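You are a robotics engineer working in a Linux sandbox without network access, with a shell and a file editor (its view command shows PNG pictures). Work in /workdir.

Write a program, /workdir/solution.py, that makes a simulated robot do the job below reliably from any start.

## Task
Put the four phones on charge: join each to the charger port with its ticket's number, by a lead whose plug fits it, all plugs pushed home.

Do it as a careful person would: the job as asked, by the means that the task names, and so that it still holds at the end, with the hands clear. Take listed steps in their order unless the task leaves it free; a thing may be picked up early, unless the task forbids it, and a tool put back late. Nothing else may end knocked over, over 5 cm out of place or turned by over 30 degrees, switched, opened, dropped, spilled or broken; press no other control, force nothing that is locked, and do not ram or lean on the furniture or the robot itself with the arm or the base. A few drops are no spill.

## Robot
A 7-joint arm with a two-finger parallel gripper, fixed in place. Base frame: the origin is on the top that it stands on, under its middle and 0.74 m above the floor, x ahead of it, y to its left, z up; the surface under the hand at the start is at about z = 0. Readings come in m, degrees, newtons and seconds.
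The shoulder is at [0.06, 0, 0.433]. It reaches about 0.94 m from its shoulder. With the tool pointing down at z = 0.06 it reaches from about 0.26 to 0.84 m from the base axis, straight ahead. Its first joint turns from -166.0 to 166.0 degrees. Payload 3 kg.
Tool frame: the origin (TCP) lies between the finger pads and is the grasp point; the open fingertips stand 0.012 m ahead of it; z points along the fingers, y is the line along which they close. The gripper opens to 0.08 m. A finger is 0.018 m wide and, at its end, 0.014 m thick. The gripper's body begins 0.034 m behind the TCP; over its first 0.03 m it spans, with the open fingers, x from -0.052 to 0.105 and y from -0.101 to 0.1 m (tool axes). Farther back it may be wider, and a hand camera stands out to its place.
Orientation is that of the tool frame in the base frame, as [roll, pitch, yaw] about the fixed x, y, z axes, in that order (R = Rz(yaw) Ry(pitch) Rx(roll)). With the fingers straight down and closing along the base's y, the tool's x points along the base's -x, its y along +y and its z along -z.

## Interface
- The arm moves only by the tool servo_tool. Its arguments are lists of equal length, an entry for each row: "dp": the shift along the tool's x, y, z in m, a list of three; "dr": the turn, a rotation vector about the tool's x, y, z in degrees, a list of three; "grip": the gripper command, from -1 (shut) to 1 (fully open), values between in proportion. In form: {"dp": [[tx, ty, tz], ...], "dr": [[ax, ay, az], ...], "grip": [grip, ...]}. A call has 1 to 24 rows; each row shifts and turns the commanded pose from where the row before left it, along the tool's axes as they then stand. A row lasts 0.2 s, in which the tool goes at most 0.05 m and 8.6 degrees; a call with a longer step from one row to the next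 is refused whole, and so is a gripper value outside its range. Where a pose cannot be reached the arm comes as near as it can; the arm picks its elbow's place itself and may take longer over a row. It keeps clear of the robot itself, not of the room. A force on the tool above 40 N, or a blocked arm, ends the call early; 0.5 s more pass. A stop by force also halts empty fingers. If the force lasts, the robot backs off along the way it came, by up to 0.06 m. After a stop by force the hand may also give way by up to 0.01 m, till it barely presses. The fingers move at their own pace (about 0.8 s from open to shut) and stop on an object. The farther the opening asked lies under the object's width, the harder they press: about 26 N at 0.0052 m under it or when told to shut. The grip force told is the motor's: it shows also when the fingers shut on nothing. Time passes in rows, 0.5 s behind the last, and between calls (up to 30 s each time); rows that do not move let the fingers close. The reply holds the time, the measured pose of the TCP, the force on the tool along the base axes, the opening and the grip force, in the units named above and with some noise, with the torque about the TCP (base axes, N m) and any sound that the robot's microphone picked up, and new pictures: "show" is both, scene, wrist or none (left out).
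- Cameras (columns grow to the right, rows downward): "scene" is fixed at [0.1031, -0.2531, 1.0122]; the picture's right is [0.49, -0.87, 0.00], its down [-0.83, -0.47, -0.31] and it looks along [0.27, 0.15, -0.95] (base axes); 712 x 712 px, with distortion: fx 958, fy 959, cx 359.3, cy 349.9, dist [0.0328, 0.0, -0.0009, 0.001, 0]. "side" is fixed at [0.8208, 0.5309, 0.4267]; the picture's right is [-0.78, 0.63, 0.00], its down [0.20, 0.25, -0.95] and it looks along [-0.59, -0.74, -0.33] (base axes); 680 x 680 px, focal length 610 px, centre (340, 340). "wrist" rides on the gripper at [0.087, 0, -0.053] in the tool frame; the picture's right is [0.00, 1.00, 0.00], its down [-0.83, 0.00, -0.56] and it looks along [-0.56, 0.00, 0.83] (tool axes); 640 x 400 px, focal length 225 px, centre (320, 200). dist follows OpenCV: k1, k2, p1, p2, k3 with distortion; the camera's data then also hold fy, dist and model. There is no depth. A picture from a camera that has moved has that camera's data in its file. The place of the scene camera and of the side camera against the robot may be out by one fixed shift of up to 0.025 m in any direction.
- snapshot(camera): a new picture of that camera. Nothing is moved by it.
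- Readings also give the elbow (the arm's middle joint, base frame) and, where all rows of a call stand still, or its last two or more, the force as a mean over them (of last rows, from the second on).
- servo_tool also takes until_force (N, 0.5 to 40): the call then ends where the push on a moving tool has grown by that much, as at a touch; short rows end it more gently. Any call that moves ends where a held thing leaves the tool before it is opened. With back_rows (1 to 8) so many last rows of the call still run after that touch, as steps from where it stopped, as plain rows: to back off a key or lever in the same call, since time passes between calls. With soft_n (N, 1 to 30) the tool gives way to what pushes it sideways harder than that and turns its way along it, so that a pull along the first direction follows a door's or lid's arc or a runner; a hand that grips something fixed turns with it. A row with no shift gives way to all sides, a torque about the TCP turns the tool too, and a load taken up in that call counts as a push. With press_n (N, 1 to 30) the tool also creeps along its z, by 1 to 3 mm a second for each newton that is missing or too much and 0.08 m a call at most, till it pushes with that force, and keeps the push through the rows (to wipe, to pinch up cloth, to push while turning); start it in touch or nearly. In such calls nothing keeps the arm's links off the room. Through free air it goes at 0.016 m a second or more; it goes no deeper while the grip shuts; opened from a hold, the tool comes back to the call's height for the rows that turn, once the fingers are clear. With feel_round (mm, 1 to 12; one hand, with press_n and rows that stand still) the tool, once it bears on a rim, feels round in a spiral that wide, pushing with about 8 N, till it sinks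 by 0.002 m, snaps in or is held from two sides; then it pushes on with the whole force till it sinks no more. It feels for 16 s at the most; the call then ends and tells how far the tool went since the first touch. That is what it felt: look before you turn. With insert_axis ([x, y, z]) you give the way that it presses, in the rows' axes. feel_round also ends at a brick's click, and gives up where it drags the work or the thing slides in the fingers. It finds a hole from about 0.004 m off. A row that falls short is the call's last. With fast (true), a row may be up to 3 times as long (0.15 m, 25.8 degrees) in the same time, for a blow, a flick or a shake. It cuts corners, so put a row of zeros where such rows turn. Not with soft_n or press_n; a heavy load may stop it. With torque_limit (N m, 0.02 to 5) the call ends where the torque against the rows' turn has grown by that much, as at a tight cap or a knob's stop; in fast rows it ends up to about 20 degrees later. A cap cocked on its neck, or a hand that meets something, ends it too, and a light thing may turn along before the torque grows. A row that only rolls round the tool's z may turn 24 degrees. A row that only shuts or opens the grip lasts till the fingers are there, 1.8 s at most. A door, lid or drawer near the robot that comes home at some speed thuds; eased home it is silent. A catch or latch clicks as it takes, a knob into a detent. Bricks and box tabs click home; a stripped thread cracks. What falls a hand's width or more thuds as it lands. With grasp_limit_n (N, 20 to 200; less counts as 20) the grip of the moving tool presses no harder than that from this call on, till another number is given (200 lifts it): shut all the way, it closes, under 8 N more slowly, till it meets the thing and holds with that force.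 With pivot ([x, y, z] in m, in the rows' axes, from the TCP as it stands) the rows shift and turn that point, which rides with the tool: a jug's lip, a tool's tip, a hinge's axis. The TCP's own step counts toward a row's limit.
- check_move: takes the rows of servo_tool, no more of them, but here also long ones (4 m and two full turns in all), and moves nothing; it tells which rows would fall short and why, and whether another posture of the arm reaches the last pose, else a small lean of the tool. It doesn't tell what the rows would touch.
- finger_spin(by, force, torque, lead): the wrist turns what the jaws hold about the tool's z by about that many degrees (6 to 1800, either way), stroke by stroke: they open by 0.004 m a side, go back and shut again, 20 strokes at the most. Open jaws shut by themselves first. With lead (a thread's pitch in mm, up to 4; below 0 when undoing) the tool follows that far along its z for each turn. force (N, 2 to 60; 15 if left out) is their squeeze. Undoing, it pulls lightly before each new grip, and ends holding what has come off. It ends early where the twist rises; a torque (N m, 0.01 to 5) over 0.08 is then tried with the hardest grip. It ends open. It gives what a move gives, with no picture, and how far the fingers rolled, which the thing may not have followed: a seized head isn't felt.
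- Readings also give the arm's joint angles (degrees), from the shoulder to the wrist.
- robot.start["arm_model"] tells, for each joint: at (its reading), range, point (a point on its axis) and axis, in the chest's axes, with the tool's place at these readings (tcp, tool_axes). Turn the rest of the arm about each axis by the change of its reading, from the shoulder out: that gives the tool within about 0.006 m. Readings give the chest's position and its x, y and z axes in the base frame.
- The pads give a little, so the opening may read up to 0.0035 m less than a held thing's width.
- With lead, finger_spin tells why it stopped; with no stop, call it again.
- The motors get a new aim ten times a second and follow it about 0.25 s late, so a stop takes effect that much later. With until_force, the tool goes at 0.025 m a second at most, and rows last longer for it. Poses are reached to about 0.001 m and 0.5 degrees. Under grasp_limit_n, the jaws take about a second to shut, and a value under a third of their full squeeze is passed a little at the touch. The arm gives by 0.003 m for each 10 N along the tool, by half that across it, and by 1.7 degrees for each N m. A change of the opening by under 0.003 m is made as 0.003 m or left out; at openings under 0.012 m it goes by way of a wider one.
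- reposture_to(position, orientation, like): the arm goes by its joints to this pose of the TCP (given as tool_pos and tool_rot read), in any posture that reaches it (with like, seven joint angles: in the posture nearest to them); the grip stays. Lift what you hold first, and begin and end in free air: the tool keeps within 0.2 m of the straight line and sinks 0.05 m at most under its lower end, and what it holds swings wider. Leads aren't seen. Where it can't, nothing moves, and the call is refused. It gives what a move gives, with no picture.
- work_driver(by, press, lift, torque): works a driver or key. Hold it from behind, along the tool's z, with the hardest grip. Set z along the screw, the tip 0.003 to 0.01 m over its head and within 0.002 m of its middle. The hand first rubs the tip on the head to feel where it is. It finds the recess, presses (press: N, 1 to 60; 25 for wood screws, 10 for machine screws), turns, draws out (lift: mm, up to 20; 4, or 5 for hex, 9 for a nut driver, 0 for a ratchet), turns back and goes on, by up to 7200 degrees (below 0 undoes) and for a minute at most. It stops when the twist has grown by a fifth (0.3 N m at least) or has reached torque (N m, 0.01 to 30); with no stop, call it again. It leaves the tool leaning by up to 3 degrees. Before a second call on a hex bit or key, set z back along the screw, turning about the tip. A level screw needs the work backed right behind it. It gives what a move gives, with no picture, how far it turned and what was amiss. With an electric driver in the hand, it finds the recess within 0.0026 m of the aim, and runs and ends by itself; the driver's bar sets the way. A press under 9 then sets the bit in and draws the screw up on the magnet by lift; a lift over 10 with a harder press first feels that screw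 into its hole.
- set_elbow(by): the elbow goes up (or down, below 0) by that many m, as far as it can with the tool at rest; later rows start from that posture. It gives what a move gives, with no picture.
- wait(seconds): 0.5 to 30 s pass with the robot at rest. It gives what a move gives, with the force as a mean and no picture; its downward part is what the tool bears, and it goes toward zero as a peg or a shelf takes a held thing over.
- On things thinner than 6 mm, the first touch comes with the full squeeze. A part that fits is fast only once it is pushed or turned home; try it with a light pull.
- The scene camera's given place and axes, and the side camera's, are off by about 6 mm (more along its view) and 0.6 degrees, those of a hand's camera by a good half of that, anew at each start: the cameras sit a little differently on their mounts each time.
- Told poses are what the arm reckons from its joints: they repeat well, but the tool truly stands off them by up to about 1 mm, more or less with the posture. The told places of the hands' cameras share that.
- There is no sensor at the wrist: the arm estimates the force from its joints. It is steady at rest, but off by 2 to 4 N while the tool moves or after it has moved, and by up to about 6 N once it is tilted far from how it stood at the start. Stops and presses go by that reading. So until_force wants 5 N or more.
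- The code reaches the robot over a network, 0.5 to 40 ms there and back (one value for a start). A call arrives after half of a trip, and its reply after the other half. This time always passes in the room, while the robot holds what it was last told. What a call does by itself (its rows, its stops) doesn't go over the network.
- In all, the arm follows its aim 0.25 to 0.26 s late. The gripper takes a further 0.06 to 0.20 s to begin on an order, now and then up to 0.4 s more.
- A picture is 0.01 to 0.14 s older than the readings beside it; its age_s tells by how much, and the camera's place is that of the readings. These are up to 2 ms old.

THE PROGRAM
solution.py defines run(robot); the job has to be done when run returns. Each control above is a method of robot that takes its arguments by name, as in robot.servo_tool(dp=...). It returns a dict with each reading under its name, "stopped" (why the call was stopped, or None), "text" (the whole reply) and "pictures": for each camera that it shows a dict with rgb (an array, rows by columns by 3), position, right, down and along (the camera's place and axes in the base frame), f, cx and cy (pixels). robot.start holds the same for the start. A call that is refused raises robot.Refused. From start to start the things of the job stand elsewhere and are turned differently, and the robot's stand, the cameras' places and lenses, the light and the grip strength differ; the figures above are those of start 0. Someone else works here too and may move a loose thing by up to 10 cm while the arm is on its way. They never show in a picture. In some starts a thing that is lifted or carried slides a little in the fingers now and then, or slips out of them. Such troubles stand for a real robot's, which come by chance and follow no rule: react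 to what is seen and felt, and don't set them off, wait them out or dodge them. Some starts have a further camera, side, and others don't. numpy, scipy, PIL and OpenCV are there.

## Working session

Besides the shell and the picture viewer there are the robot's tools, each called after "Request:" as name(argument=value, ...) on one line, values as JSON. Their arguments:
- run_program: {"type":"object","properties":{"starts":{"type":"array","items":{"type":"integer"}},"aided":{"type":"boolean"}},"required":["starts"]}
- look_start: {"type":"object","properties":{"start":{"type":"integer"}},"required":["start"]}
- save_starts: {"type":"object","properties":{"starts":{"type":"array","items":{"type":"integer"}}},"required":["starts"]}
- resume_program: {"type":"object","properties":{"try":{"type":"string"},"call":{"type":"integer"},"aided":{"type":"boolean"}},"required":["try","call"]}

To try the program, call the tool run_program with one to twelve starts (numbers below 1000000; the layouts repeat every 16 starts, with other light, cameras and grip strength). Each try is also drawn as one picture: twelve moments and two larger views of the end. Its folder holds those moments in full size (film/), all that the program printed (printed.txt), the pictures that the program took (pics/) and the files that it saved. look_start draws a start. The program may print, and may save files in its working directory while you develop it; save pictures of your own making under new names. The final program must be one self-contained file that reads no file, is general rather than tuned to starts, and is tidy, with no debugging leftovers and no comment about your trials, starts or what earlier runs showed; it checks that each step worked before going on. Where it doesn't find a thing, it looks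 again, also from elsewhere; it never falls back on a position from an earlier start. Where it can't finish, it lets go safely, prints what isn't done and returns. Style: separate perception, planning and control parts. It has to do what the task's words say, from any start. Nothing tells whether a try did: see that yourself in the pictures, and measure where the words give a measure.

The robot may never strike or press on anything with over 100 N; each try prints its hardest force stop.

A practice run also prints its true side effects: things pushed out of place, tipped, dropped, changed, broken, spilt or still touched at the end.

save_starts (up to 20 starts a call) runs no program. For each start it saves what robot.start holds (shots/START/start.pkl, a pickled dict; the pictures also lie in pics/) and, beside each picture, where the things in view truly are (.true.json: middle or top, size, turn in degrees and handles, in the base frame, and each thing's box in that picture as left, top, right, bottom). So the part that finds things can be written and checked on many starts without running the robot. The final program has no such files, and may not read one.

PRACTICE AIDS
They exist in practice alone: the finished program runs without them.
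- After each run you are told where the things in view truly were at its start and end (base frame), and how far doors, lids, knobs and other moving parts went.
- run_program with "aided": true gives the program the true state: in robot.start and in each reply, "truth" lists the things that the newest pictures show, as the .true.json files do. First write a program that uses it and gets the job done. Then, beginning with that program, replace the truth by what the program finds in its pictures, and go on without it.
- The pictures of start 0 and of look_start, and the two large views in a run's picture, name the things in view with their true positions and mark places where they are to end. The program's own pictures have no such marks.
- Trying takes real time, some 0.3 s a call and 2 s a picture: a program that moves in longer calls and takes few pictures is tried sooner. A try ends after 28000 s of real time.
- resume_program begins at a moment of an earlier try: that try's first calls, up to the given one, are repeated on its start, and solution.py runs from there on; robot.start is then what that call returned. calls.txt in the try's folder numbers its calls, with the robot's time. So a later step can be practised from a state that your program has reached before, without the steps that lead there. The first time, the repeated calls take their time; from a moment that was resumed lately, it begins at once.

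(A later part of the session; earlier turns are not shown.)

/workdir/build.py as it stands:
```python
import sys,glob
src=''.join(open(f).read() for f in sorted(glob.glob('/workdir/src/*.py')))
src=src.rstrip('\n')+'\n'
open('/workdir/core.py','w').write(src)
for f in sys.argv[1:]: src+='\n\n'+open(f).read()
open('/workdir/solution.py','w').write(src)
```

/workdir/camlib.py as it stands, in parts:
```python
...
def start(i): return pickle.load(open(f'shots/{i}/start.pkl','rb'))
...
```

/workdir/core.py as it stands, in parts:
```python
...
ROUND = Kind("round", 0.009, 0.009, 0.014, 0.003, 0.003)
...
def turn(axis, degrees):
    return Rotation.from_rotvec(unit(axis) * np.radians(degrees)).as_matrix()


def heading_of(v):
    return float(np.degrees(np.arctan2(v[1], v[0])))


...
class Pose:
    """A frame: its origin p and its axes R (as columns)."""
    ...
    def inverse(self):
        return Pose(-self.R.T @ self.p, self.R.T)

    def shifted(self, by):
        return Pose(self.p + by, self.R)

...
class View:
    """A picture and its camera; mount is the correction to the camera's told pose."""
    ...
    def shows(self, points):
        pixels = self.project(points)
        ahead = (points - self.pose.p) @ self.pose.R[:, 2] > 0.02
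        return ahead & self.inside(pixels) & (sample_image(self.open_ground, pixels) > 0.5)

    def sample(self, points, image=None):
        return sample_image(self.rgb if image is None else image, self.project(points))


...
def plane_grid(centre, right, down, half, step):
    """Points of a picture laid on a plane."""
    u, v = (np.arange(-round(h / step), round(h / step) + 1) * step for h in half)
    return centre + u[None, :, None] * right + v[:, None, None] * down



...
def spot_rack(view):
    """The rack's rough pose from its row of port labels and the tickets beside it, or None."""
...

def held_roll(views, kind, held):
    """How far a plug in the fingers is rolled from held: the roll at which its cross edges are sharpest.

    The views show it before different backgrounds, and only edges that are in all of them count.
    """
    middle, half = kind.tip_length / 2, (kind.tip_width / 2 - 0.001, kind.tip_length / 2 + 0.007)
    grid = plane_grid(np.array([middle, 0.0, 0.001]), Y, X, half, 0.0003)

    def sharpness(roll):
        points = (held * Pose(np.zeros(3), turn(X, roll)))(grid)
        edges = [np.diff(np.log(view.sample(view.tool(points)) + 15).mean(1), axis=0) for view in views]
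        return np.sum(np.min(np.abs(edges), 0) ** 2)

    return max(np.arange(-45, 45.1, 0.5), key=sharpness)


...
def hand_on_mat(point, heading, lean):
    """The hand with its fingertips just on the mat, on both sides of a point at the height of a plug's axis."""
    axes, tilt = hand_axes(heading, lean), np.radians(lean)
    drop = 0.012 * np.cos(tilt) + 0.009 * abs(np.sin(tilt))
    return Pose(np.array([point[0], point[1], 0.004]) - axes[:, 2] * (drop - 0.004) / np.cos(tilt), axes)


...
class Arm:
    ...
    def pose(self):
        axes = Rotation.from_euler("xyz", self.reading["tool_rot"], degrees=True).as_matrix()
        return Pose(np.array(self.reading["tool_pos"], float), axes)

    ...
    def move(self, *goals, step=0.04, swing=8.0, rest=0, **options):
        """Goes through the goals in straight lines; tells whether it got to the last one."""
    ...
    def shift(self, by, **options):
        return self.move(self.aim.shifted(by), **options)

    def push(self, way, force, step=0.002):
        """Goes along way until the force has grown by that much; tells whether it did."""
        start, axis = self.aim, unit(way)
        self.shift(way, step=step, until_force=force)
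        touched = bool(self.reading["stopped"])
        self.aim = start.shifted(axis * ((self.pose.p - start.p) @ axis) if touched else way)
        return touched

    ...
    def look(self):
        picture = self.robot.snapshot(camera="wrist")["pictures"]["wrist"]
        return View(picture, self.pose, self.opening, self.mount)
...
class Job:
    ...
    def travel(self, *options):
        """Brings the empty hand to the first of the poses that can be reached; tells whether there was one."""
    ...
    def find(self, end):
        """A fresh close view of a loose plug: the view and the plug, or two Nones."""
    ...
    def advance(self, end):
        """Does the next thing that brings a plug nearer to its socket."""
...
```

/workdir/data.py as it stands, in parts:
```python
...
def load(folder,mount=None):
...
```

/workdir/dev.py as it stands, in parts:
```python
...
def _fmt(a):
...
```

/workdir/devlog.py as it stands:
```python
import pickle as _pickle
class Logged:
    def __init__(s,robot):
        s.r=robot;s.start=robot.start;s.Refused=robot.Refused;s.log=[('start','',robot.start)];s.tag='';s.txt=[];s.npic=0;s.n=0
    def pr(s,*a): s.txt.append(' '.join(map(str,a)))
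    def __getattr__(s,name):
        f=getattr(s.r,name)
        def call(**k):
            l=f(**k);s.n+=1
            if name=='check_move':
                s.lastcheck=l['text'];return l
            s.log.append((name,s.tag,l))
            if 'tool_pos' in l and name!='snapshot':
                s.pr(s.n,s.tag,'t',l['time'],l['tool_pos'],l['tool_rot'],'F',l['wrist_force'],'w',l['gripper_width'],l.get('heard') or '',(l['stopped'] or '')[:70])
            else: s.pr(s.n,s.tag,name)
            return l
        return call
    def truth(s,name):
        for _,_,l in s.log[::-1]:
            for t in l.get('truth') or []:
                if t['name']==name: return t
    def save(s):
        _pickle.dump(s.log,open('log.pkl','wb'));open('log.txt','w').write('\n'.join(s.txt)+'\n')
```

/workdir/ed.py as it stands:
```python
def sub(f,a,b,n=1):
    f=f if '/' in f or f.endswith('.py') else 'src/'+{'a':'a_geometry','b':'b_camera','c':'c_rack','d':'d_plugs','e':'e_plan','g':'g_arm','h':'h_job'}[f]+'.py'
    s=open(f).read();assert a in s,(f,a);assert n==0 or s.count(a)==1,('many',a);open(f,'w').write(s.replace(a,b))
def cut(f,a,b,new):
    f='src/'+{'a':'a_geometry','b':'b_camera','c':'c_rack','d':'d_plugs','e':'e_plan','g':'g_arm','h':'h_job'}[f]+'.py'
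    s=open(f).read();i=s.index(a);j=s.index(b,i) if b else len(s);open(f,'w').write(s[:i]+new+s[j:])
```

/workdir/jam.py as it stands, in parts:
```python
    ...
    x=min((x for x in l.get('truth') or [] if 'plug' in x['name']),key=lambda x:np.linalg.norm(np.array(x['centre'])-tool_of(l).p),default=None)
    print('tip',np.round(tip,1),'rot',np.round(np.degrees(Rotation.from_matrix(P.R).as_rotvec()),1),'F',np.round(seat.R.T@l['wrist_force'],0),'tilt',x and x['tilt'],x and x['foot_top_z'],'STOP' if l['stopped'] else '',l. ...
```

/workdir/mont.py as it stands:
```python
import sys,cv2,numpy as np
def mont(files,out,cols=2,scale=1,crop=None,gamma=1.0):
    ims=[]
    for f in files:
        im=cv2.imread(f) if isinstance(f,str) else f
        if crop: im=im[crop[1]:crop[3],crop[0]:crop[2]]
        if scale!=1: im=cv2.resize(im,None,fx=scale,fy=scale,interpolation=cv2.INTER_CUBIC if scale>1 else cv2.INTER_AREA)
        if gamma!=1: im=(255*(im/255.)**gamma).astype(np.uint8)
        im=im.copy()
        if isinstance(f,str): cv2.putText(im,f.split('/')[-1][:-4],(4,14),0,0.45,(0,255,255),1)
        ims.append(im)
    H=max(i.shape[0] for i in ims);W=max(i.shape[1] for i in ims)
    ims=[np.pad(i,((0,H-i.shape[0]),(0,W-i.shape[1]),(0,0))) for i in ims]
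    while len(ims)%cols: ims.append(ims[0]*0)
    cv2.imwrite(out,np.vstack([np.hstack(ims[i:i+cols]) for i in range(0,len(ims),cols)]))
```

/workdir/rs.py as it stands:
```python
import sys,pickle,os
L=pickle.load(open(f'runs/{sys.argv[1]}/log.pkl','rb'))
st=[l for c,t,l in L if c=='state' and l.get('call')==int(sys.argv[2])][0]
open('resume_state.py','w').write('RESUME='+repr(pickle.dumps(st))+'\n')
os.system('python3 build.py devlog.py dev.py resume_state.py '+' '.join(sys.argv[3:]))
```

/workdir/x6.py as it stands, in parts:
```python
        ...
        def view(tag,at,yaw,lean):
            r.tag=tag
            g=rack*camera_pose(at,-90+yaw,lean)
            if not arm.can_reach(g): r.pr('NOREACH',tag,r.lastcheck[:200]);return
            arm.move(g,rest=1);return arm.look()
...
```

View /workdir/dbg/a.png

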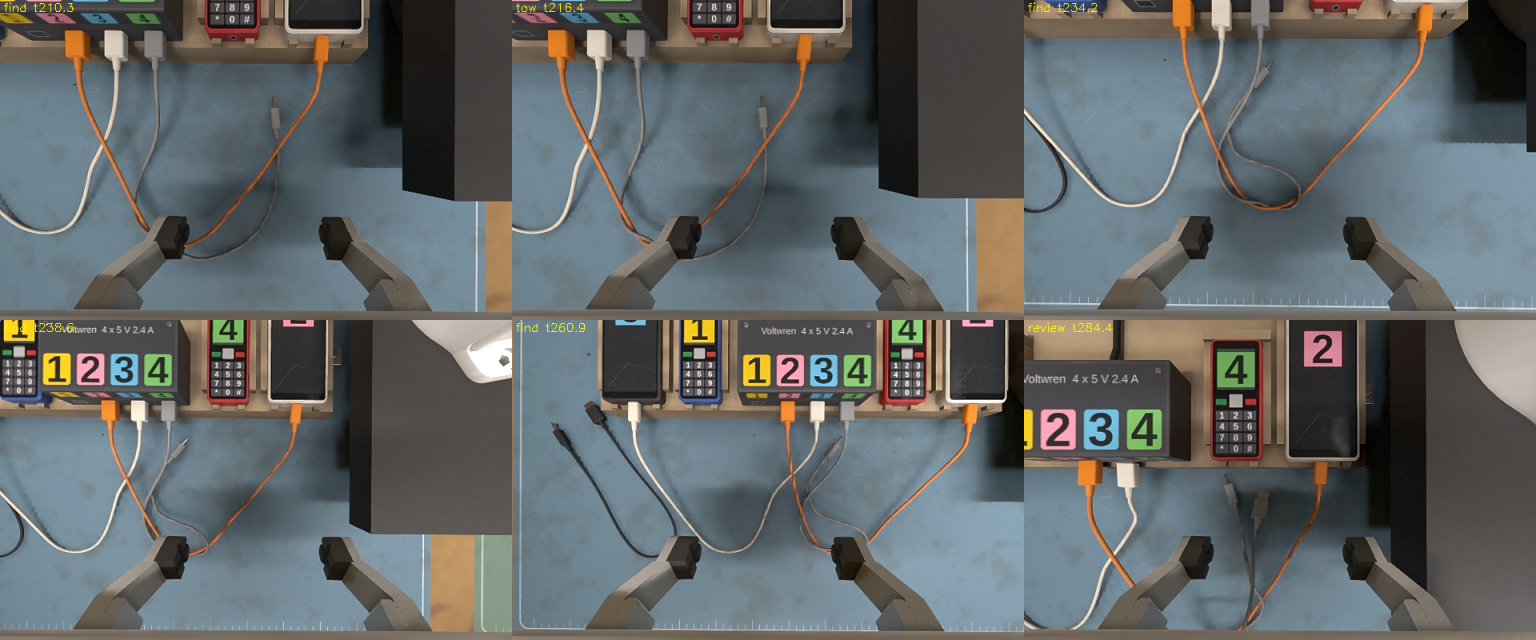

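```bash
cd /workdir && cat > t27.py <<'EOF'
from hr import *
D=pickle.load(open('dbg/held.pkl','rb'))
for i,d in enumerate(D):
    for v in d['V']: v.rgb=v.rgb.astype(np.float32)
    if d['k'].name=='round' or d['seat'][0]<-.15: continue
    r=[held_roll([v],d['k'],d['held']) for v in d['V']]
    hand=d['V'][-1].tool; P=hand*d['held']
    pitch=np.degrees(np.arcsin(P.R[2,0]));roll0=np.degrees(np.arcsin(P.R[2,1]))
    print(i,d['f'][2]+d['f'][-2:],'%.0f'%d['t0'],d['t']['name'][:-5],'X%.0f'%(d['seat'][0]*1000),'tilt',d['t']['tilt'],'w%.1f'%(d['w']*1000),np.array(r))
EOF
OMP_NUM_THREADS=1 python3 t27.py; cat t8.py | head -40
```

```text
0 233 45 grey wide X-51 tilt 90 w14.9 [-2.]
1 233 79 white wide X17 tilt 85 w15.2 [0.5]
2 233 109 black wide X51 tilt 90 w14.9 [0.5]
3 233 144 orange wide X-17 tilt 91 w15.0 [0.5]
4 233 195 white flat X197 tilt 90 w10.9 [0.5]
8 233 334 orange flat X197 tilt 90 w10.9 [0.5]
9 238 48 grey wide X-51 tilt 90 w15.0 [0.]
10 238 78 white wide X17 tilt 90 w15.0 [0.]
11 238 106 black wide X51 tilt 91 w15.0 [0.]
12 238 137 orange wide X-17 tilt 90 w15.0 [-0.5]
13 238 183 white flat X197 tilt 90 w10.9 [-1.]
17 238 418 orange flat X198 tilt 73 w10.9 [-12.5]
18 238 522 orange flat X198 tilt 67 w10.9 [-10.]
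19 246 42 grey wide X-51 tilt 90 w14.8 [-1.]
20 246 71 white wide X17 tilt 91 w14.8 [-1.5]
21 246 103 orange wide X-17 tilt 90 w14.8 [-0.5]
22 246 132 black wide X51 tilt 90 w14.8 [-0.5]
23 246 179 white flat X197 tilt 90 w10.9 [0.]
27 246 293 orange flat X197 tilt 90 w10.9 [-0.5]
28 348 46 grey wide X-51 tilt 89 w14.9 [-0.5]
29 348 84 white wide X-17 tilt 90 w14.9 [0.5]
30 348 115 orange wide X17 tilt 90 w14.9 [-1.5]
31 348 175 orange flat X197 tilt 92 w10.6 [-45.]
32 348 249 orange flat X197 tilt 90 w10.6 [-10.]
35 350 54 grey wide X-51 tilt 90 w14.7 [-0.5]
36 350 85 white wide X-17 tilt 90 w14.7 [-1.5]
37 350 120 orange wide X17 tilt 90 w14.7 [-1.]
38 350 154 orange flat X197 tilt 90 w10.8 [-0.5]
41 350 264 white flat X197 tilt 90 w10.8 [-0.5]
42 350 296 black wide X51 tilt 90 w14.7 [-0.5]
44 351 53 white wide X-17 tilt 90 w14.8 [0.5]
45 351 80 grey wide X-51 tilt 90 w14.8 [-0.5]
46 351 237 orange wide X17 tilt 89 w14.8 [0.5]
47 351 409 orange flat X197 tilt 93 w12.2 [-5.5]
49 351 546 white flat X197 tilt 90 w10.8 [0.5]
50 351 742 black wide X51 tilt 82 w15.0 [0.]
52 353 107 white wide X-17 tilt 90 w15.0 [0.]
53 353 134 grey wide X-51 tilt 90 w15.0 [-0.5]
54 353 164 orange wide X17 tilt 92 w15.0 [0.5]
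55 353 235 orange flat X197 tilt 90 w10.9 [-45.]
57 353 289 white flat X196 tilt 90 w10.9 [-0.5]
59 354 52 grey wide X-51 tilt 90 w15.0 [-0.5]
60 354 82 white wide X-17 tilt 90 w15.0 [0.5]
61 354 113 orange wide X17 tilt 90 w15.0 [-1.5]
62 354 168 orange flat X197 tilt 90 w10.8 [0.]
65 354 289 white flat X198 tilt 90 w10.8 [3.5]
66 354 326 black wide X51 tilt 85 w14.7 [7.]
68 356 47 white wide X-17 tilt 90 w15.0 [-0.5]
69 356 74 grey wide X-51 tilt 90 w15.0 [-1.]
70 356 115 orange wide X17 tilt 90 w15.0 [-1.5]
71 356 168 orange flat X197 tilt 84 w11.1 [9.]
72 356 258 orange flat X197 tilt 90 w11.1 [1.]
74 356 312 white flat X197 tilt 90 w11.1 [-1.]
76 357 105 grey wide X-51 tilt 90 w14.7 [1.5]
77 357 133 white wide X-17 tilt 90 w14.7 [-1.]
78 357 304 orange flat X197 tilt 90 w10.8 [-1.]
81 357 415 white flat X197 tilt 90 w10.8 [0.5]
82 357 447 black wide X51 tilt 90 w14.8 [-1.5]
84 361 49 grey wide X-51 tilt 89 w14.9 [-0.5]
85 361 82 white wide X-17 tilt 90 w14.9 [1.]
86 361 157 orange wide X17 tilt 90 w14.9 [-0.5]
88 361 464 white flat X197 tilt 90 w11.0 [-1.]
89 361 512 black wide X51 tilt 91 w14.9 [0.5]
91 448 46 grey wide X-51 tilt 88 w14.9 [-1.5  0.5]
92 448 76 white wide X-17 tilt 90 w14.9 [-1.  -0.5]
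93 448 107 orange wide X17 tilt 90 w14.9 [ 0.5 -0.5]
94 448 200 orange wide X17 tilt 90 w14.9 [-0.5  0. ]
95 448 231 orange flat X197 tilt 90 w10.8 [-4.5 -1. ]
98 448 327 white flat X197 tilt 90 w10.8 [  0.  -28.5]
99 448 418 white flat X197 tilt 90 w10.6 [-6.5 -8. ]
100 448 505 white flat X197 tilt 90 w10.6 [ -6.5 -18.5]
101 448 534 black wide X51 tilt 90 w14.9 [ 0.  -0.5]
103 451 49 white wide X-17 tilt 90 w14.8 [0.5 2. ]
104 451 77 grey wide X-51 tilt 90 w14.8 [0.5 0.5]
105 451 106 orange wide X17 tilt 90 w14.8 [0.5 0. ]
106 451 138 orange flat X197 tilt 90 w10.8 [0.5 0.5]
108 451 195 white flat X197 tilt 92 w4.2 [8.  6.5]
109 451 357 grey wide X-51 tilt 79 w13.7 [35. 35.]
110 451 485 black wide X51 tilt 94 w14.8 [1.  0.5]
112 451 564 grey wide X-51 tilt 82 w13.5 [39.5 39. ]
113 451 794 grey wide X-51 tilt 90 w13.5 [43. 45.]
114 451 856 grey wide X-51 tilt 90 w15.2 [17.5 17.5]
115 451 922 grey wide X-51 tilt 86 w14.8 [-3.  -0.5]
116 454 49 grey wide X-51 tilt 90 w15.0 [0.5 1.5]
117 454 79 white wide X-17 tilt 90 w15.0 [0.5 0. ]
118 454 110 orange wide X17 tilt 91 w15.0 [1.5 0. ]
119 454 206 orange wide X17 tilt 90 w15.0 [-1.5  0.5]
120 454 330 black wide X51 tilt 89 w15.0 [1. 0.]
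122 454 389 orange flat X197 tilt 90 w10.6 [-25.  -22.5]
124 454 685 white flat X197 tilt 88 w3.9 [ 2.  -4.5]
125 454 749 white flat X197 tilt 89 w10.8 [0.5 3. ]
126 461 46 grey wide X-51 tilt 90 w14.9 [-1.5 -1. ]
127 461 155 grey wide X-51 tilt 90 w14.9 [ 0.  -0.5]
128 461 186 white wide X-17 tilt 90 w14.9 [-1.  0.]
129 461 241 orange wide X17 tilt 90 w14.9 [ 0.  -0.5]
130 461 294 orange flat X197 tilt 90 w11.0 [0.5 0. ]
133 461 378 white flat X197 tilt 90 w11.0 [-1.  -1.5]
134 461 407 black wide X51 tilt 90 w14.9 [-0.5 -0.5]
from t7 import *
import pickle
def helds(folder):
    L=pickle.load(open(f'runs/{folder}/log.pkl','rb'));last=None;st=None;out=[]
    for i,(c,t,l) in enumerate(L):
        if 'tool_pos' in l: last=l
        if c=='state' and t=='measure_held': st=l
        if c=='snapshot' and t=='measure_held':
            v=View(l['pictures']['wrist'],tool_of(last),last['gripper_width'],st['mount'])
            out.append((i,v,st,l.get('truth')))
    return out
def crop(v,P,kind,z=4):
    c=v.project(P(-X*.008));x0,y0=int(c[0])-45,int(c[1])-45
    im=v.rgb[y0:y0+90,x0:x0+90][...,::-1]
    im=np.clip(255*(im/np.percentile(im,98))**.7,0,255).astype(np.uint8)
    im=cv2.resize(im,None,fx=z,fy=z,interpolation=cv2.INTER_CUBIC)
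    return im,lambda pts:((v.project(pts)-(x0,y0)+.5)*z-.5)
def draw(im,f,P,k,col):
    for pts in ([(0,-k.width/2,0),(0,k.width/2,0),(-.022,k.width/2,0),(-.022,-k.width/2,0)],[(0,-k.tip_width/2,0),(k.tip_length,-k.tip_width/2,0),(k.tip_length,k.tip_width/2,0),(0,k.tip_width/2,0)]):
        cv2.polylines(im,[np.round(f(P(pts))*16).astype(np.int32)],True,col,1,cv2.LINE_AA,4)
if __name__=='__main__':
    H=helds(sys.argv[1]);ims=[]
    for j in map(int,sys.argv[2:]):
        i,v,st,T=H[j];k=KN[st['kind']];held=Pose(*st['held'])
        m=MatView(v,st['hue']);p=fit_plug(m,k,v.tool*held,(0.002,0.001,0,0,0,0))
        im,f=crop(v,v.tool*held,k);raw=im.copy();draw(im,f,p.pose,k,(0,0,255))
        print(j,i,k.name,held.p*1000,(v.tool.inverse()*p.pose).p*1000,'q %.2f'%p.quality,st['mount'][:3]*1000,np.degrees(st['mount'][3:]))
        ims+=[np.vstack([raw,im])]
    print(len(H))
    mont(ims,'dbg/a.png',cols=len(ims))
```

```bash
cd /workdir && cp -r src src_v14 && cat ed.py && python3 - <<'EOF'
from ed import *
cut('d','def held_roll(views, kind, held):',None,'''def held_roll(view, kind, held):
    """How far a plug in the fingers is rolled from held: the roll at which its cross edges are sharpest."""
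    middle, half = kind.tip_length / 2, (kind.tip_width / 2 - 0.001, kind.tip_length / 2 + 0.007)
    grid = plane_grid(np.array([middle, 0.0, 0.001]), Y, X, half, 0.0003)

    def sharpness(roll):
        points = (view.tool * held * Pose(np.zeros(3), turn(X, roll)))(grid)
        return np.sum(np.diff(np.log(view.sample(points) + 15).mean(1), axis=0) ** 2)

    return max(np.arange(-45, 45.1, 0.5), key=sharpness)
''') if False else None
EOF
grep -n "held_roll" src/*.py; python3 - <<'EOF'
import pickle,numpy as np
for f,c in (('014_start54',194),('014_start54',359),('014_start51',290)):
    L=pickle.load(open(f'/workdir/runs/{f}/log.pkl','rb'))
    i=[i for i,(cc,t,l) in enumerate(L) if cc=='state' and l.get('call')==c][0]
    print(f,c,L[i][2]['end'])
    for cc,t,l in L[i:i+6]:
        for x in l.get('truth') or []:
            if 'plug' in x['name'] and ('orange flat' in x['name'] or 'grey wide' in x['name']): print(x)
EOF
tail -5 runs/014_start54/calls.txt; sed -n 190,198p runs/014_start54/calls.txt | cut -c1-150
```

```text
def sub(f,a,b,n=1):
    f=f if '/' in f or f.endswith('.py') else 'src/'+{'a':'a_geometry','b':'b_camera','c':'c_rack','d':'d_plugs','e':'e_plan','g':'g_arm','h':'h_job'}[f]+'.py'
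    s=open(f).read();assert a in s,(f,a);assert n==0 or s.count(a)==1,('many',a);open(f,'w').write(s.replace(a,b))
def cut(f,a,b,new):
    f='src/'+{'a':'a_geometry','b':'b_camera','c':'c_rack','d':'d_plugs','e':'e_plan','g':'g_arm','h':'h_job'}[f]+'.py'
    s=open(f).read();i=s.index(a);j=s.index(b,i) if b else len(s);open(f,'w').write(s[:i]+new+s[j:])
src/d_plugs.py:207:def held_roll(views, kind, held):
src/h_job.py:329:        roll = 0.0 if end.kind is ROUND or socket.roll else held_roll(views, end.kind, held)
014_start54 194 3
{'name': 'grey wide plug', 'centre': [0.339, 0.097, 0.039], 'size': [0.016, 0.008, 0.041], 'yaw': 180.0, 'tilt': 91, 'foot_top_z': [0.034, 0.043]}
{'name': 'orange flat plug', 'centre': [0.317, 0.24, 0.006], 'size': [0.012, 0.008, 0.038], 'yaw': -50.0, 'tilt': 90, 'foot_top_z': [0.0, 0.012]}
{'name': 'grey wide plug', 'centre': [0.339, 0.097, 0.039], 'size': [0.016, 0.008, 0.041], 'yaw': 180.0, 'tilt': 91, 'foot_top_z': [0.034, 0.043]}
{'name': 'orange flat plug', 'centre': [0.317, 0.24, 0.006], 'size': [0.012, 0.008, 0.038], 'yaw': -50.0, 'tilt': 90, 'foot_top_z': [0.0, 0.012]}
{'name': 'grey wide plug', 'centre': [0.339, 0.097, 0.039], 'size': [0.016, 0.008, 0.041], 'yaw': 180.0, 'tilt': 91, 'foot_top_z': [0.034, 0.043]}
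{'name': 'orange flat plug', 'centre': [0.317, 0.24, 0.006], 'size': [0.012, 0.008, 0.038], 'yaw': -50.0, 'tilt': 90, 'foot_top_z': [0.0, 0.012]}
{'name': 'grey wide plug', 'centre': [0.339, 0.097, 0.039], 'size': [0.016, 0.008, 0.041], 'yaw': 180.0, 'tilt': 91, 'foot_top_z': [0.034, 0.043]}
{'name': 'orange flat plug', 'centre': [0.317, 0.24, 0.006], 'size': [0.012, 0.008, 0.038], 'yaw': -50.0, 'tilt': 90, 'foot_top_z': [0.0, 0.012]}
{'name': 'grey wide plug', 'centre': [0.339, 0.097, 0.039], 'size': [0.016, 0.008, 0.041], 'yaw': 180.0, 'tilt': 91, 'foot_top_z': [0.034, 0.043]}
{'name': 'orange flat plug', 'centre': [0.317, 0.24, 0.006], 'size': [0.012, 0.008, 0.038], 'yaw': -50.0, 'tilt': 90, 'foot_top_z': [0.0, 0.012]}
014_start54 359 3
{'name': 'grey wide plug', 'centre': [0.339, 0.097, 0.039], 'size': [0.016, 0.008, 0.041], 'yaw': 180.0, 'tilt': 91, 'foot_top_z': [0.034, 0.043]}
{'name': 'orange flat plug', 'centre': [0.322, 0.223, 0.007], 'size': [0.012, 0.008, 0.038], 'yaw': 13.0, 'tilt': 81, 'foot_top_z': [-0.003, 0.017]}
{'name': 'grey wide plug', 'centre': [0.339, 0.097, 0.039], 'size': [0.016, 0.008, 0.041], 'yaw': 180.0, 'tilt': 91, 'foot_top_z': [0.034, 0.043]}
{'name': 'orange flat plug', 'centre': [0.322, 0.223, 0.007], 'size': [0.012, 0.008, 0.038], 'yaw': 13.0, 'tilt': 81, 'foot_top_z': [-0.003, 0.017]}
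{'name': 'grey wide plug', 'centre': [0.339, 0.097, 0.039], 'size': [0.016, 0.008, 0.041], 'yaw': 180.0, 'tilt': 91, 'foot_top_z': [0.034, 0.043]}
{'name': 'orange flat plug', 'centre': [0.322, 0.223, 0.007], 'size': [0.012, 0.008, 0.038], 'yaw': 13.0, 'tilt': 81, 'foot_top_z': [-0.003, 0.017]}
{'name': 'grey wide plug', 'centre': [0.339, 0.097, 0.039], 'size': [0.016, 0.008, 0.041], 'yaw': 180.0, 'tilt': 91, 'foot_top_z': [0.034, 0.043]}
{'name': 'orange flat plug', 'centre': [0.322, 0.224, 0.007], 'size': [0.012, 0.008, 0.038], 'yaw': 14.0, 'tilt': 81, 'foot_top_z': [-0.003, 0.017]}
{'name': 'grey wide plug', 'centre': [0.339, 0.097, 0.039], 'size': [0.016, 0.008, 0.041], 'yaw': 180.0, 'tilt': 91, 'foot_top_z': [0.034, 0.043]}
{'name': 'orange flat plug', 'centre': [0.323, 0.224, 0.007], 'size': [0.012, 0.008, 0.038], 'yaw': 14.0, 'tilt': 81, 'foot_top_z': [-0.003, 0.017]}
014_start51 290 1
{'name': 'grey wide plug', 'centre': [0.334, 0.17, 0.008], 'size': [0.016, 0.008, 0.041], 'yaw': -155.0, 'tilt': 73, 'foot_top_z': [-0.002, 0.018]}
{'name': 'orange flat plug', 'centre': [0.194, 0.098, 0.035], 'size': [0.012, 0.008, 0.038], 'yaw': 175.0, 'tilt': 90, 'foot_top_z': [0.031, 0.039]}
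{'name': 'grey wide plug', 'centre': [0.334, 0.17, 0.008], 'size': [0.016, 0.008, 0.041], 'yaw': -155.0, 'tilt': 73, 'foot_top_z': [-0.002, 0.018]}
{'name': 'orange flat plug', 'centre': [0.194, 0.098, 0.035], 'size': [0.012, 0.008, 0.038], 'yaw': 175.0, 'tilt': 90, 'foot_top_z': [0.031, 0.039]}
{'name': 'grey wide plug', 'centre': [0.334, 0.17, 0.008], 'size': [0.016, 0.008, 0.041], 'yaw': -155.0, 'tilt': 73, 'foot_top_z': [-0.002, 0.018]}
{'name': 'orange flat plug', 'centre': [0.194, 0.098, 0.035], 'size': [0.012, 0.008, 0.038], 'yaw': 175.0, 'tilt': 90, 'foot_top_z': [0.031, 0.039]}
{'name': 'grey wide plug', 'centre': [0.331, 0.169, 0.009], 'size': [0.016, 0.008, 0.041], 'yaw': -153.0, 'tilt': 76, 'foot_top_z': [-0.003, 0.02]}
{'name': 'orange flat plug', 'centre': [0.194, 0.098, 0.035], 'size': [0.012, 0.008, 0.038], 'yaw': 175.0, 'tilt': 90, 'foot_top_z': [0.031, 0.039]}
{'name': 'grey wide plug', 'centre': [0.331, 0.168, 0.009], 'size': [0.016, 0.008, 0.041], 'yaw': -153.0, 'tilt': 77, 'foot_top_z': [-0.003, 0.021]}
{'name': 'orange flat plug', 'centre': [0.194, 0.098, 0.035], 'size': [0.012, 0.008, 0.038], 'yaw': 175.0, 'tilt': 90, 'foot_top_z': [0.031, 0.039]}
637 765.5 s check_move
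638 767.0 s servo_tool
639 767.1 s snapshot
640 768.0 s servo_tool
641 769.1 s servo_tool
190 238.8 s servo_tool
191 241.9 s servo_tool
192 242.8 s servo_tool
193 242.8 s check_move
194 244.7 s servo_tool
195 244.7 s check_move
196 246.4 s servo_tool
197 246.4 s snapshot
198 249.3 s check_move
```

```bash
cd /workdir && python3 - <<'EOF'
from ed import *
cut('d','def held_roll(views, kind, held):',None,'''def held_roll(view, kind, held):
    """How far a plug in the fingers is rolled from held: the roll at which its cross edges are sharpest."""
    middle, half = kind.tip_length / 2, (kind.tip_width / 2 - 0.001, kind.tip_length / 2 + 0.007)
    grid = plane_grid(np.array([middle, 0.0, 0.001]), Y, X, half, 0.0003)

    def sharpness(roll):
        points = (view.tool * held * Pose(np.zeros(3), turn(X, roll)))(grid)
        return np.sum(np.diff(np.log(view.sample(points) + 15).mean(1), axis=0) ** 2)

    return max(np.arange(-45, 45.1, 0.5), key=sharpness)
''')
sub('h','''        roll = 0.0 if end.kind is ROUND or socket.roll else held_roll(views, end.kind, held)
''','''        roll = 0.0
        if end.kind is not ROUND and not socket.roll:
            # What lies behind the tip can feign a roll in one of the views, but hardly in both.
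            roll = min((held_roll(view, end.kind, held) for view in views), key=abs)
''')
EOF
cat > x9.py <<'EOF'
def experiment(job):
    r,arm=job.robot,job.arm
    end=job.ends[3];name='orange flat plug'
    def tr(tag):
        arm.look();t=r.truth(name);print(tag,arm.reading['time'],t['centre'],'yaw',t['yaw'],'tilt',t['tilt'],t['foot_top_z'],'tool',arm.reading['tool_pos'],arm.reading['wrist_force'])
    for side in (1,-1,-1):
        mat,plug=job.find(end);tr('found %s q%.2f w%.3f'%(_fmt(plug),plug.quality,plug.kind.width))
        h=heading_of(plug.pose.R[:,0]);across=plug.pose.R[:,1]*side
        hand=hand_on_mat(plug.middle-across*0.006,h,0.0)
        arm.gap=0.0
        job.travel(hand.shifted(Z*0.02))
        arm.push(-Z*0.016,5.5,step=0.001);tr('touch')
        for k in range(3):
            arm.move(arm.aim.shifted(across*0.007),step=0.002,press_n=5)
            arm.aim=arm.pose;tr('wipe')
        arm.shift(Z*0.03);tr('up')
        r.wait(seconds=4);tr('wait')
    job.advance(end)
EOF
python3 rs.py 014_start54 194 x9.py
```

```text
(no output)
```

Request:
resume_program(try="014_start54", call=194, aided=true)

```text
start 54: the program ran to its end; ended at 341 s after 80 calls; force stops 1, the hardest at 40 N; side effects: none; picture: runs/015_start54/film.png
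truly, at the start (base frame, m): black charging lead middle [0.52, 0.319, 0.004]; black wide plug middle [0.545, 0.19, 0.005], turned -153.0 degrees; black round plug middle [0.597, 0.229, 0.004], turned -161.0 degrees; white charging lead middle [0.495, 0.286, 0.003]; white wide plug middle [0.402, 0.205, 0.004], turned 146.0 degrees; white flat plug middle [0.448, 0.174, 0.004], turned 145.0 degrees; grey charging lead middle [0.318, 0.304, 0.002]; grey wide plug middle [0.344, 0.184, 0.004], turned 179.0 degrees; grey round plug middle [0.288, 0.183, 0.004], turned 179.0 degrees; orange charging lead middle [0.153, 0.356, 0.002]; orange wide plug middle [0.213, 0.248, 0.004], turned -164.0 degrees; orange flat plug middle [0.159, 0.234, 0.004], turned -164.0 degrees; blue customer phone middle [0.508, 0.029, 0.035], turned 180.0 degrees; black customer phone middle [0.587, 0.016, 0.035], turned 180.0 degrees
truly, at the end (base frame, m): black charging lead middle [0.518, 0.318, 0.003]; black wide plug middle [0.545, 0.19, 0.004], turned -152.0 degrees; black round plug middle [0.597, 0.229, 0.004], turned -160.0 degrees; white charging lead middle [0.438, 0.237, 0.011]; white wide plug middle [0.373, 0.097, 0.039], turned 180.0 degrees; white flat plug middle [0.452, 0.172, 0.004], turned 128.0 degrees; grey charging lead middle [0.342, 0.248, 0.01]; grey wide plug middle [0.339, 0.097, 0.039], turned 180.0 degrees; grey round plug middle [0.287, 0.182, 0.004], turned -174.0 degrees; orange charging lead middle [0.512, 0.166, 0.026]; orange wide plug middle [0.407, 0.097, 0.039], turned 0.0 degrees; orange flat plug middle [0.587, 0.097, 0.035], turned 0.0 degrees; black customer phone middle [0.587, 0.016, 0.035], turned -180.0 degrees; blue customer phone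 middle [0.508, 0.029, 0.035], turned 180.0 degrees; red customer phone middle [0.272, 0.029, 0.035], turned 180.0 degrees; white customer phone middle [0.193, 0.016, 0.035], turned 180.0 degrees
0.2912, 0.0974] [2.8, -0.7, 1.1]
touch 254.3 [0.317, 0.24, 0.006] yaw 126.0 tilt 90 [0.0, 0.012] tool [0.3112, 0.2439, 0.0239] [-0.2, -0.7, 1.2]
wipe 255.7 [0.319, 0.236, 0.005] yaw 126.0 tilt 90 [-0.002, 0.013] tool [0.3151, 0.2373, 0.0231] [0.6, -0.4, 2.3]
wipe 257.0 [0.321, 0.234, 0.005] yaw 126.0 tilt 90 [-0.001, 0.01] tool [0.3187, 0.2321, 0.0212] [0.5, 0.2, 2.1]
wipe 258.3 [0.323, 0.23, 0.004] yaw 125.0 tilt 90 [0.0, 0.008] tool [0.3226, 0.2272, 0.0195] [0.0, 2.0, 4.3]
up 259.1 [0.318, 0.237, 0.006] yaw -50.0 tilt 90 [0.0, 0.012] tool [0.3231, 0.227, 0.0489] [0.4, -0.1, 0.5]
wait 259.1 [0.318, 0.237, 0.006] yaw -50.0 tilt 90 [0.0, 0.012] tool [0.3231, 0.227, 0.0489] [0.4, -0.1, 0.5]
found Plug(flat,[0.3158, 0.2358, 0.004],-144,q0.95) q0.95 w0.008 266.5 [0.318, 0.237, 0.006] yaw -50.0 tilt 90 [0.0, 0.012] tool [0.3151, 0.2916, 0.0966] [1.7, -0.6, -1.2]
touch 274.1 [0.318, 0.237, 0.006] yaw -54.0 tilt 90 [0.0, 0.012] tool [0.3191, 0.2303, 0.0241] [2.2, 0.2, 0.5]
wipe 275.5 [0.316, 0.24, 0.005] yaw -54.0 tilt 90 [-0.002, 0.012] tool [0.3148, 0.2367, 0.0229] [0.2, 0.6, 3.2]
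wipe 276.8 [0.311, 0.242, 0.004] yaw -85.0 tilt 90 [0.0, 0.008] tool [0.3113, 0.2419, 0.0208] [1.8, -1.5, 1.2]
wipe 278.1 [0.31, 0.242, 0.004] yaw -85.0 tilt 90 [0.0, 0.008] tool [0.3068, 0.2468, 0.0196] [2.0, -0.2, 3.3]
up 278.9 [0.31, 0.242, 0.004] yaw -86.0 tilt 90 [0.0, 0.008] tool [0.3072, 0.2476, 0.0483] [1.0, 1.5, 0.1]
wait 278.9 [0.31, 0.242, 0.004] yaw -86.0 tilt 90 [0.0, 0.008] tool [0.3072, 0.2476, 0.0483] [1.0, 1.5, 0.1]
found Plug(flat,[0.308, 0.2428, 0.004],-176,q0.95) q0.95 w0.012 286.3 [0.31, 0.242, 0.004] yaw -86.0 tilt 90 [0.0, 0.008] tool [0.3157, 0.2884, 0.097] [1.2, -0.3, -0.2]
touch 296.1 [0.31, 0.242, 0.004] yaw -86.0 tilt 90 [0.0, 0.008] tool [0.3089, 0.2367, 0.0197] [0.3, -1.2, 1.5]
wipe 297.4 [0.31, 0.245, 0.004] yaw -88.0 tilt 90 [0.0, 0.008] tool [0.309, 0.2431, 0.0197] [0.4, -1.7, 3.2]
wipe 299.0 [0.309, 0.246, 0.004] yaw -89.0 tilt 90 [0.0, 0.008] tool [0.3085, 0.2501, 0.0198] [0.1, -0.3, 3.6]
wipe 300.3 [0.309, 0.248, 0.004] yaw -90.0 tilt 90 [0.0, 0.008] tool [0.3077, 0.2548, 0.0199] [1.9, -5.5, 4.2]
up 301.0 [0.309, 0.248, 0.004] yaw -91.0 tilt 90 [0.0, 0.008] tool [0.3076, 0.2559, 0.0477] [1.5, -0.1, -0.1]
wait 301.0 [0.309, 0.248, 0.004] yaw -91.0 tilt 90 [0.0, 0.008] tool [0.3076, 0.2559, 0.0477] [1.5, -0.1, -0.1]
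Not done: no plug is home in the phone with ticket 2, the phone with ticket 4, the phone with ticket 3, port 1, the phone with ticket 1.
```

```bash
cd /workdir && grep -n "limit" runs/015_start54/log.txt | cut -c1-200; grep -B3 "limit" runs/015_start54/log.txt | cut -c1-200; ls shots; cat camlib.py | head -60; cat truthlib.py | head -40
```

```text
44:47  t 299.0 [0.3085, 0.2501, 0.0198] [-180.0, 0.0, -175.8] F [0.1, -0.3, 3.6] w 0.0  stopped in row 4: the force on the tool passed its limit at 40 N (the 
44  snapshot
45  t 297.4 [0.309, 0.2431, 0.0197] [179.9, 0.0, -175.8] F [0.4, -1.7, 3.2] w 0.0  
46  snapshot
47  t 299.0 [0.3085, 0.2501, 0.0198] [-180.0, 0.0, -175.8] F [0.1, -0.3, 3.6] w 0.0  stopped in row 4: the force on the tool passed its limit at 40 N (the 
0
1
10
11
12
13
14
15
2
3
4
5
6
7
8
9
import numpy as np, cv2, pickle
class Cam:
    def __init__(s,p):
        s.rgb=p.get('rgb'); s.pos=np.array(p['position'],float)
        R=np.array([p['right'],p['down'],p['along']],float)
        u,_,vt=np.linalg.svd(R); s.R=u@vt
        s.K=np.array([[p['f'],0,p['cx']],[0,p.get('fy',p['f']),p['cy']],[0,0,1.]])
        s.d=np.array(p.get('dist',[0,0,0,0,0]),float)
    def proj(s,P):
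        P=np.asarray(P,float); q=(P.reshape(-1,3)-s.pos)@s.R.T
        x=q[:,0]/q[:,2]; y=q[:,1]/q[:,2]; r2=x*x+y*y; k1,k2,p1,p2,k3=s.d
        g=1+k1*r2+k2*r2**2+k3*r2**3
        xd=x*g+2*p1*x*y+p2*(r2+2*x*x); yd=y*g+p1*(r2+2*y*y)+2*p2*x*y
        return np.stack([s.K[0,0]*xd+s.K[0,2],s.K[1,1]*yd+s.K[1,2]],-1).reshape(P.shape[:-1]+(2,))
    def ray(s,uv):
        q=cv2.undistortPoints(np.array(uv,float).reshape(-1,1,2),s.K,s.d).reshape(-1,2)
        d=np.c_[q,np.ones(len(q))]@s.R
        return (d/np.linalg.norm(d,axis=1)[:,None]).squeeze()
    def onz(s,uv,z):
        d=s.ray(uv); return s.pos+d*((z-s.pos[2])/d[...,2])[...,None]
def tri(cs,uvs):
    A=np.zeros((3,3));b=np.zeros(3)
    for c,uv in zip(cs,uvs):
        d=c.ray(uv);M=np.eye(3)-np.outer(d,d);A+=M;b+=M@c.pos
    return np.linalg.solve(A,b)
def start(i): return pickle.load(open(f'shots/{i}/start.pkl','rb'))
def ortho(c,x0,x1,y0,y1,z,res):
    xs=np.arange(x0,x1,res);ys=np.arange(y1,y0,-res)
    X,Y=np.meshgrid(xs,ys);uv=c.proj(np.stack([X,Y,np.full_like(X,z)],-1)).astype(np.float32)
    return cv2.remap(c.rgb,uv[...,0],uv[...,1],cv2.INTER_CUBIC)
import json, numpy as np
def truth(i):
    th={}
    for c in ['scene','wrist','side']:
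        try:
            for t in json.load(open(f'shots/{i}/pics/000_{c}.true.json'))['things']: th[t['name']]=t
        except FileNotFoundError: pass
    return th

from core import fit_level_pose, heading_of, wrap, level_pose, spot_rack, View
RACKS={0:(0.336,-0.216,-45),1:(.44,.135,0),4:(.44,.135,0),7:(.44,.135,0),13:(.44,.135,0),15:(.44,.085,0),5:(.44,-.065,0),9:(.44,-.065,0),3:(.39,.085,0),6:(.39,.085,0),11:(.39,.085,0),12:(.301,-.251,-45),
 2:(.336,-.316,-45),8:(.336,-.216,-45),10:(.301,-.216,-45),14:(.336,-.266,-45)}
def rack_true(i):
    x,y,h=RACKS[i%16]; return level_pose([x,y,0],h)
```

```bash
cd /workdir && grep -h "passed its limit" runs/015_start54/calls.txt | head -2; cat > t28.py <<'EOF'
from core import *
from camlib import start
from truthlib import truth
from mont import mont
ims=[]
for i in range(16):
    s=start(i);T=truth(i)
    rack=None
    for n in('wrist','scene','side'):
        if n in s['pictures'] and rack is None: rack=spot_rack(View(s['pictures'][n]))
    g=rack(plane_grid(np.array([0.03,0.15,0.002]),-X,Y,(0.36,0.2),0.002))
    im=np.zeros(g.shape[:2]+(3,),np.float32)
    for n in('scene','wrist'):
        v=View(s['pictures'][n])
        if n=='wrist':
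            v.tool=Pose(np.array(s['tool_pos']),Rotation.from_euler('xyz',s['tool_rot'],degrees=True).as_matrix());v.opening=.08
        ok=v.shows(g);im[ok]=v.sample(g)[ok]
    im=np.ascontiguousarray(np.clip(im*1.2,0,255).astype(np.uint8)[...,::-1])
    f=lambda p:(int((0.39-rack.inverse()(p)[0])/0.002),int((rack.inverse()(p)[1]+0.05)/0.002))
    cv2.polylines(im,[np.array([f((x,y,0)) for x,y in((.14,-.13),(.14,.21),(-.2,.21),(-.2,-.13))])],True,(0,0,255),1)
    for n,t in T.items():
        if 'plug' in n: cv2.putText(im,n[0]+n.split()[1][0],f(t['centre']),0,.35,(0,255,255),1)
    cv2.putText(im,str(i),(4,16),0,.6,(0,255,0),2);ims.append(im)
mont(ims,'dbg/a.png',cols=4)
EOF
python3 build.py; OMP_NUM_THREADS=1 python3 t28.py
```

```text
(no output)
```

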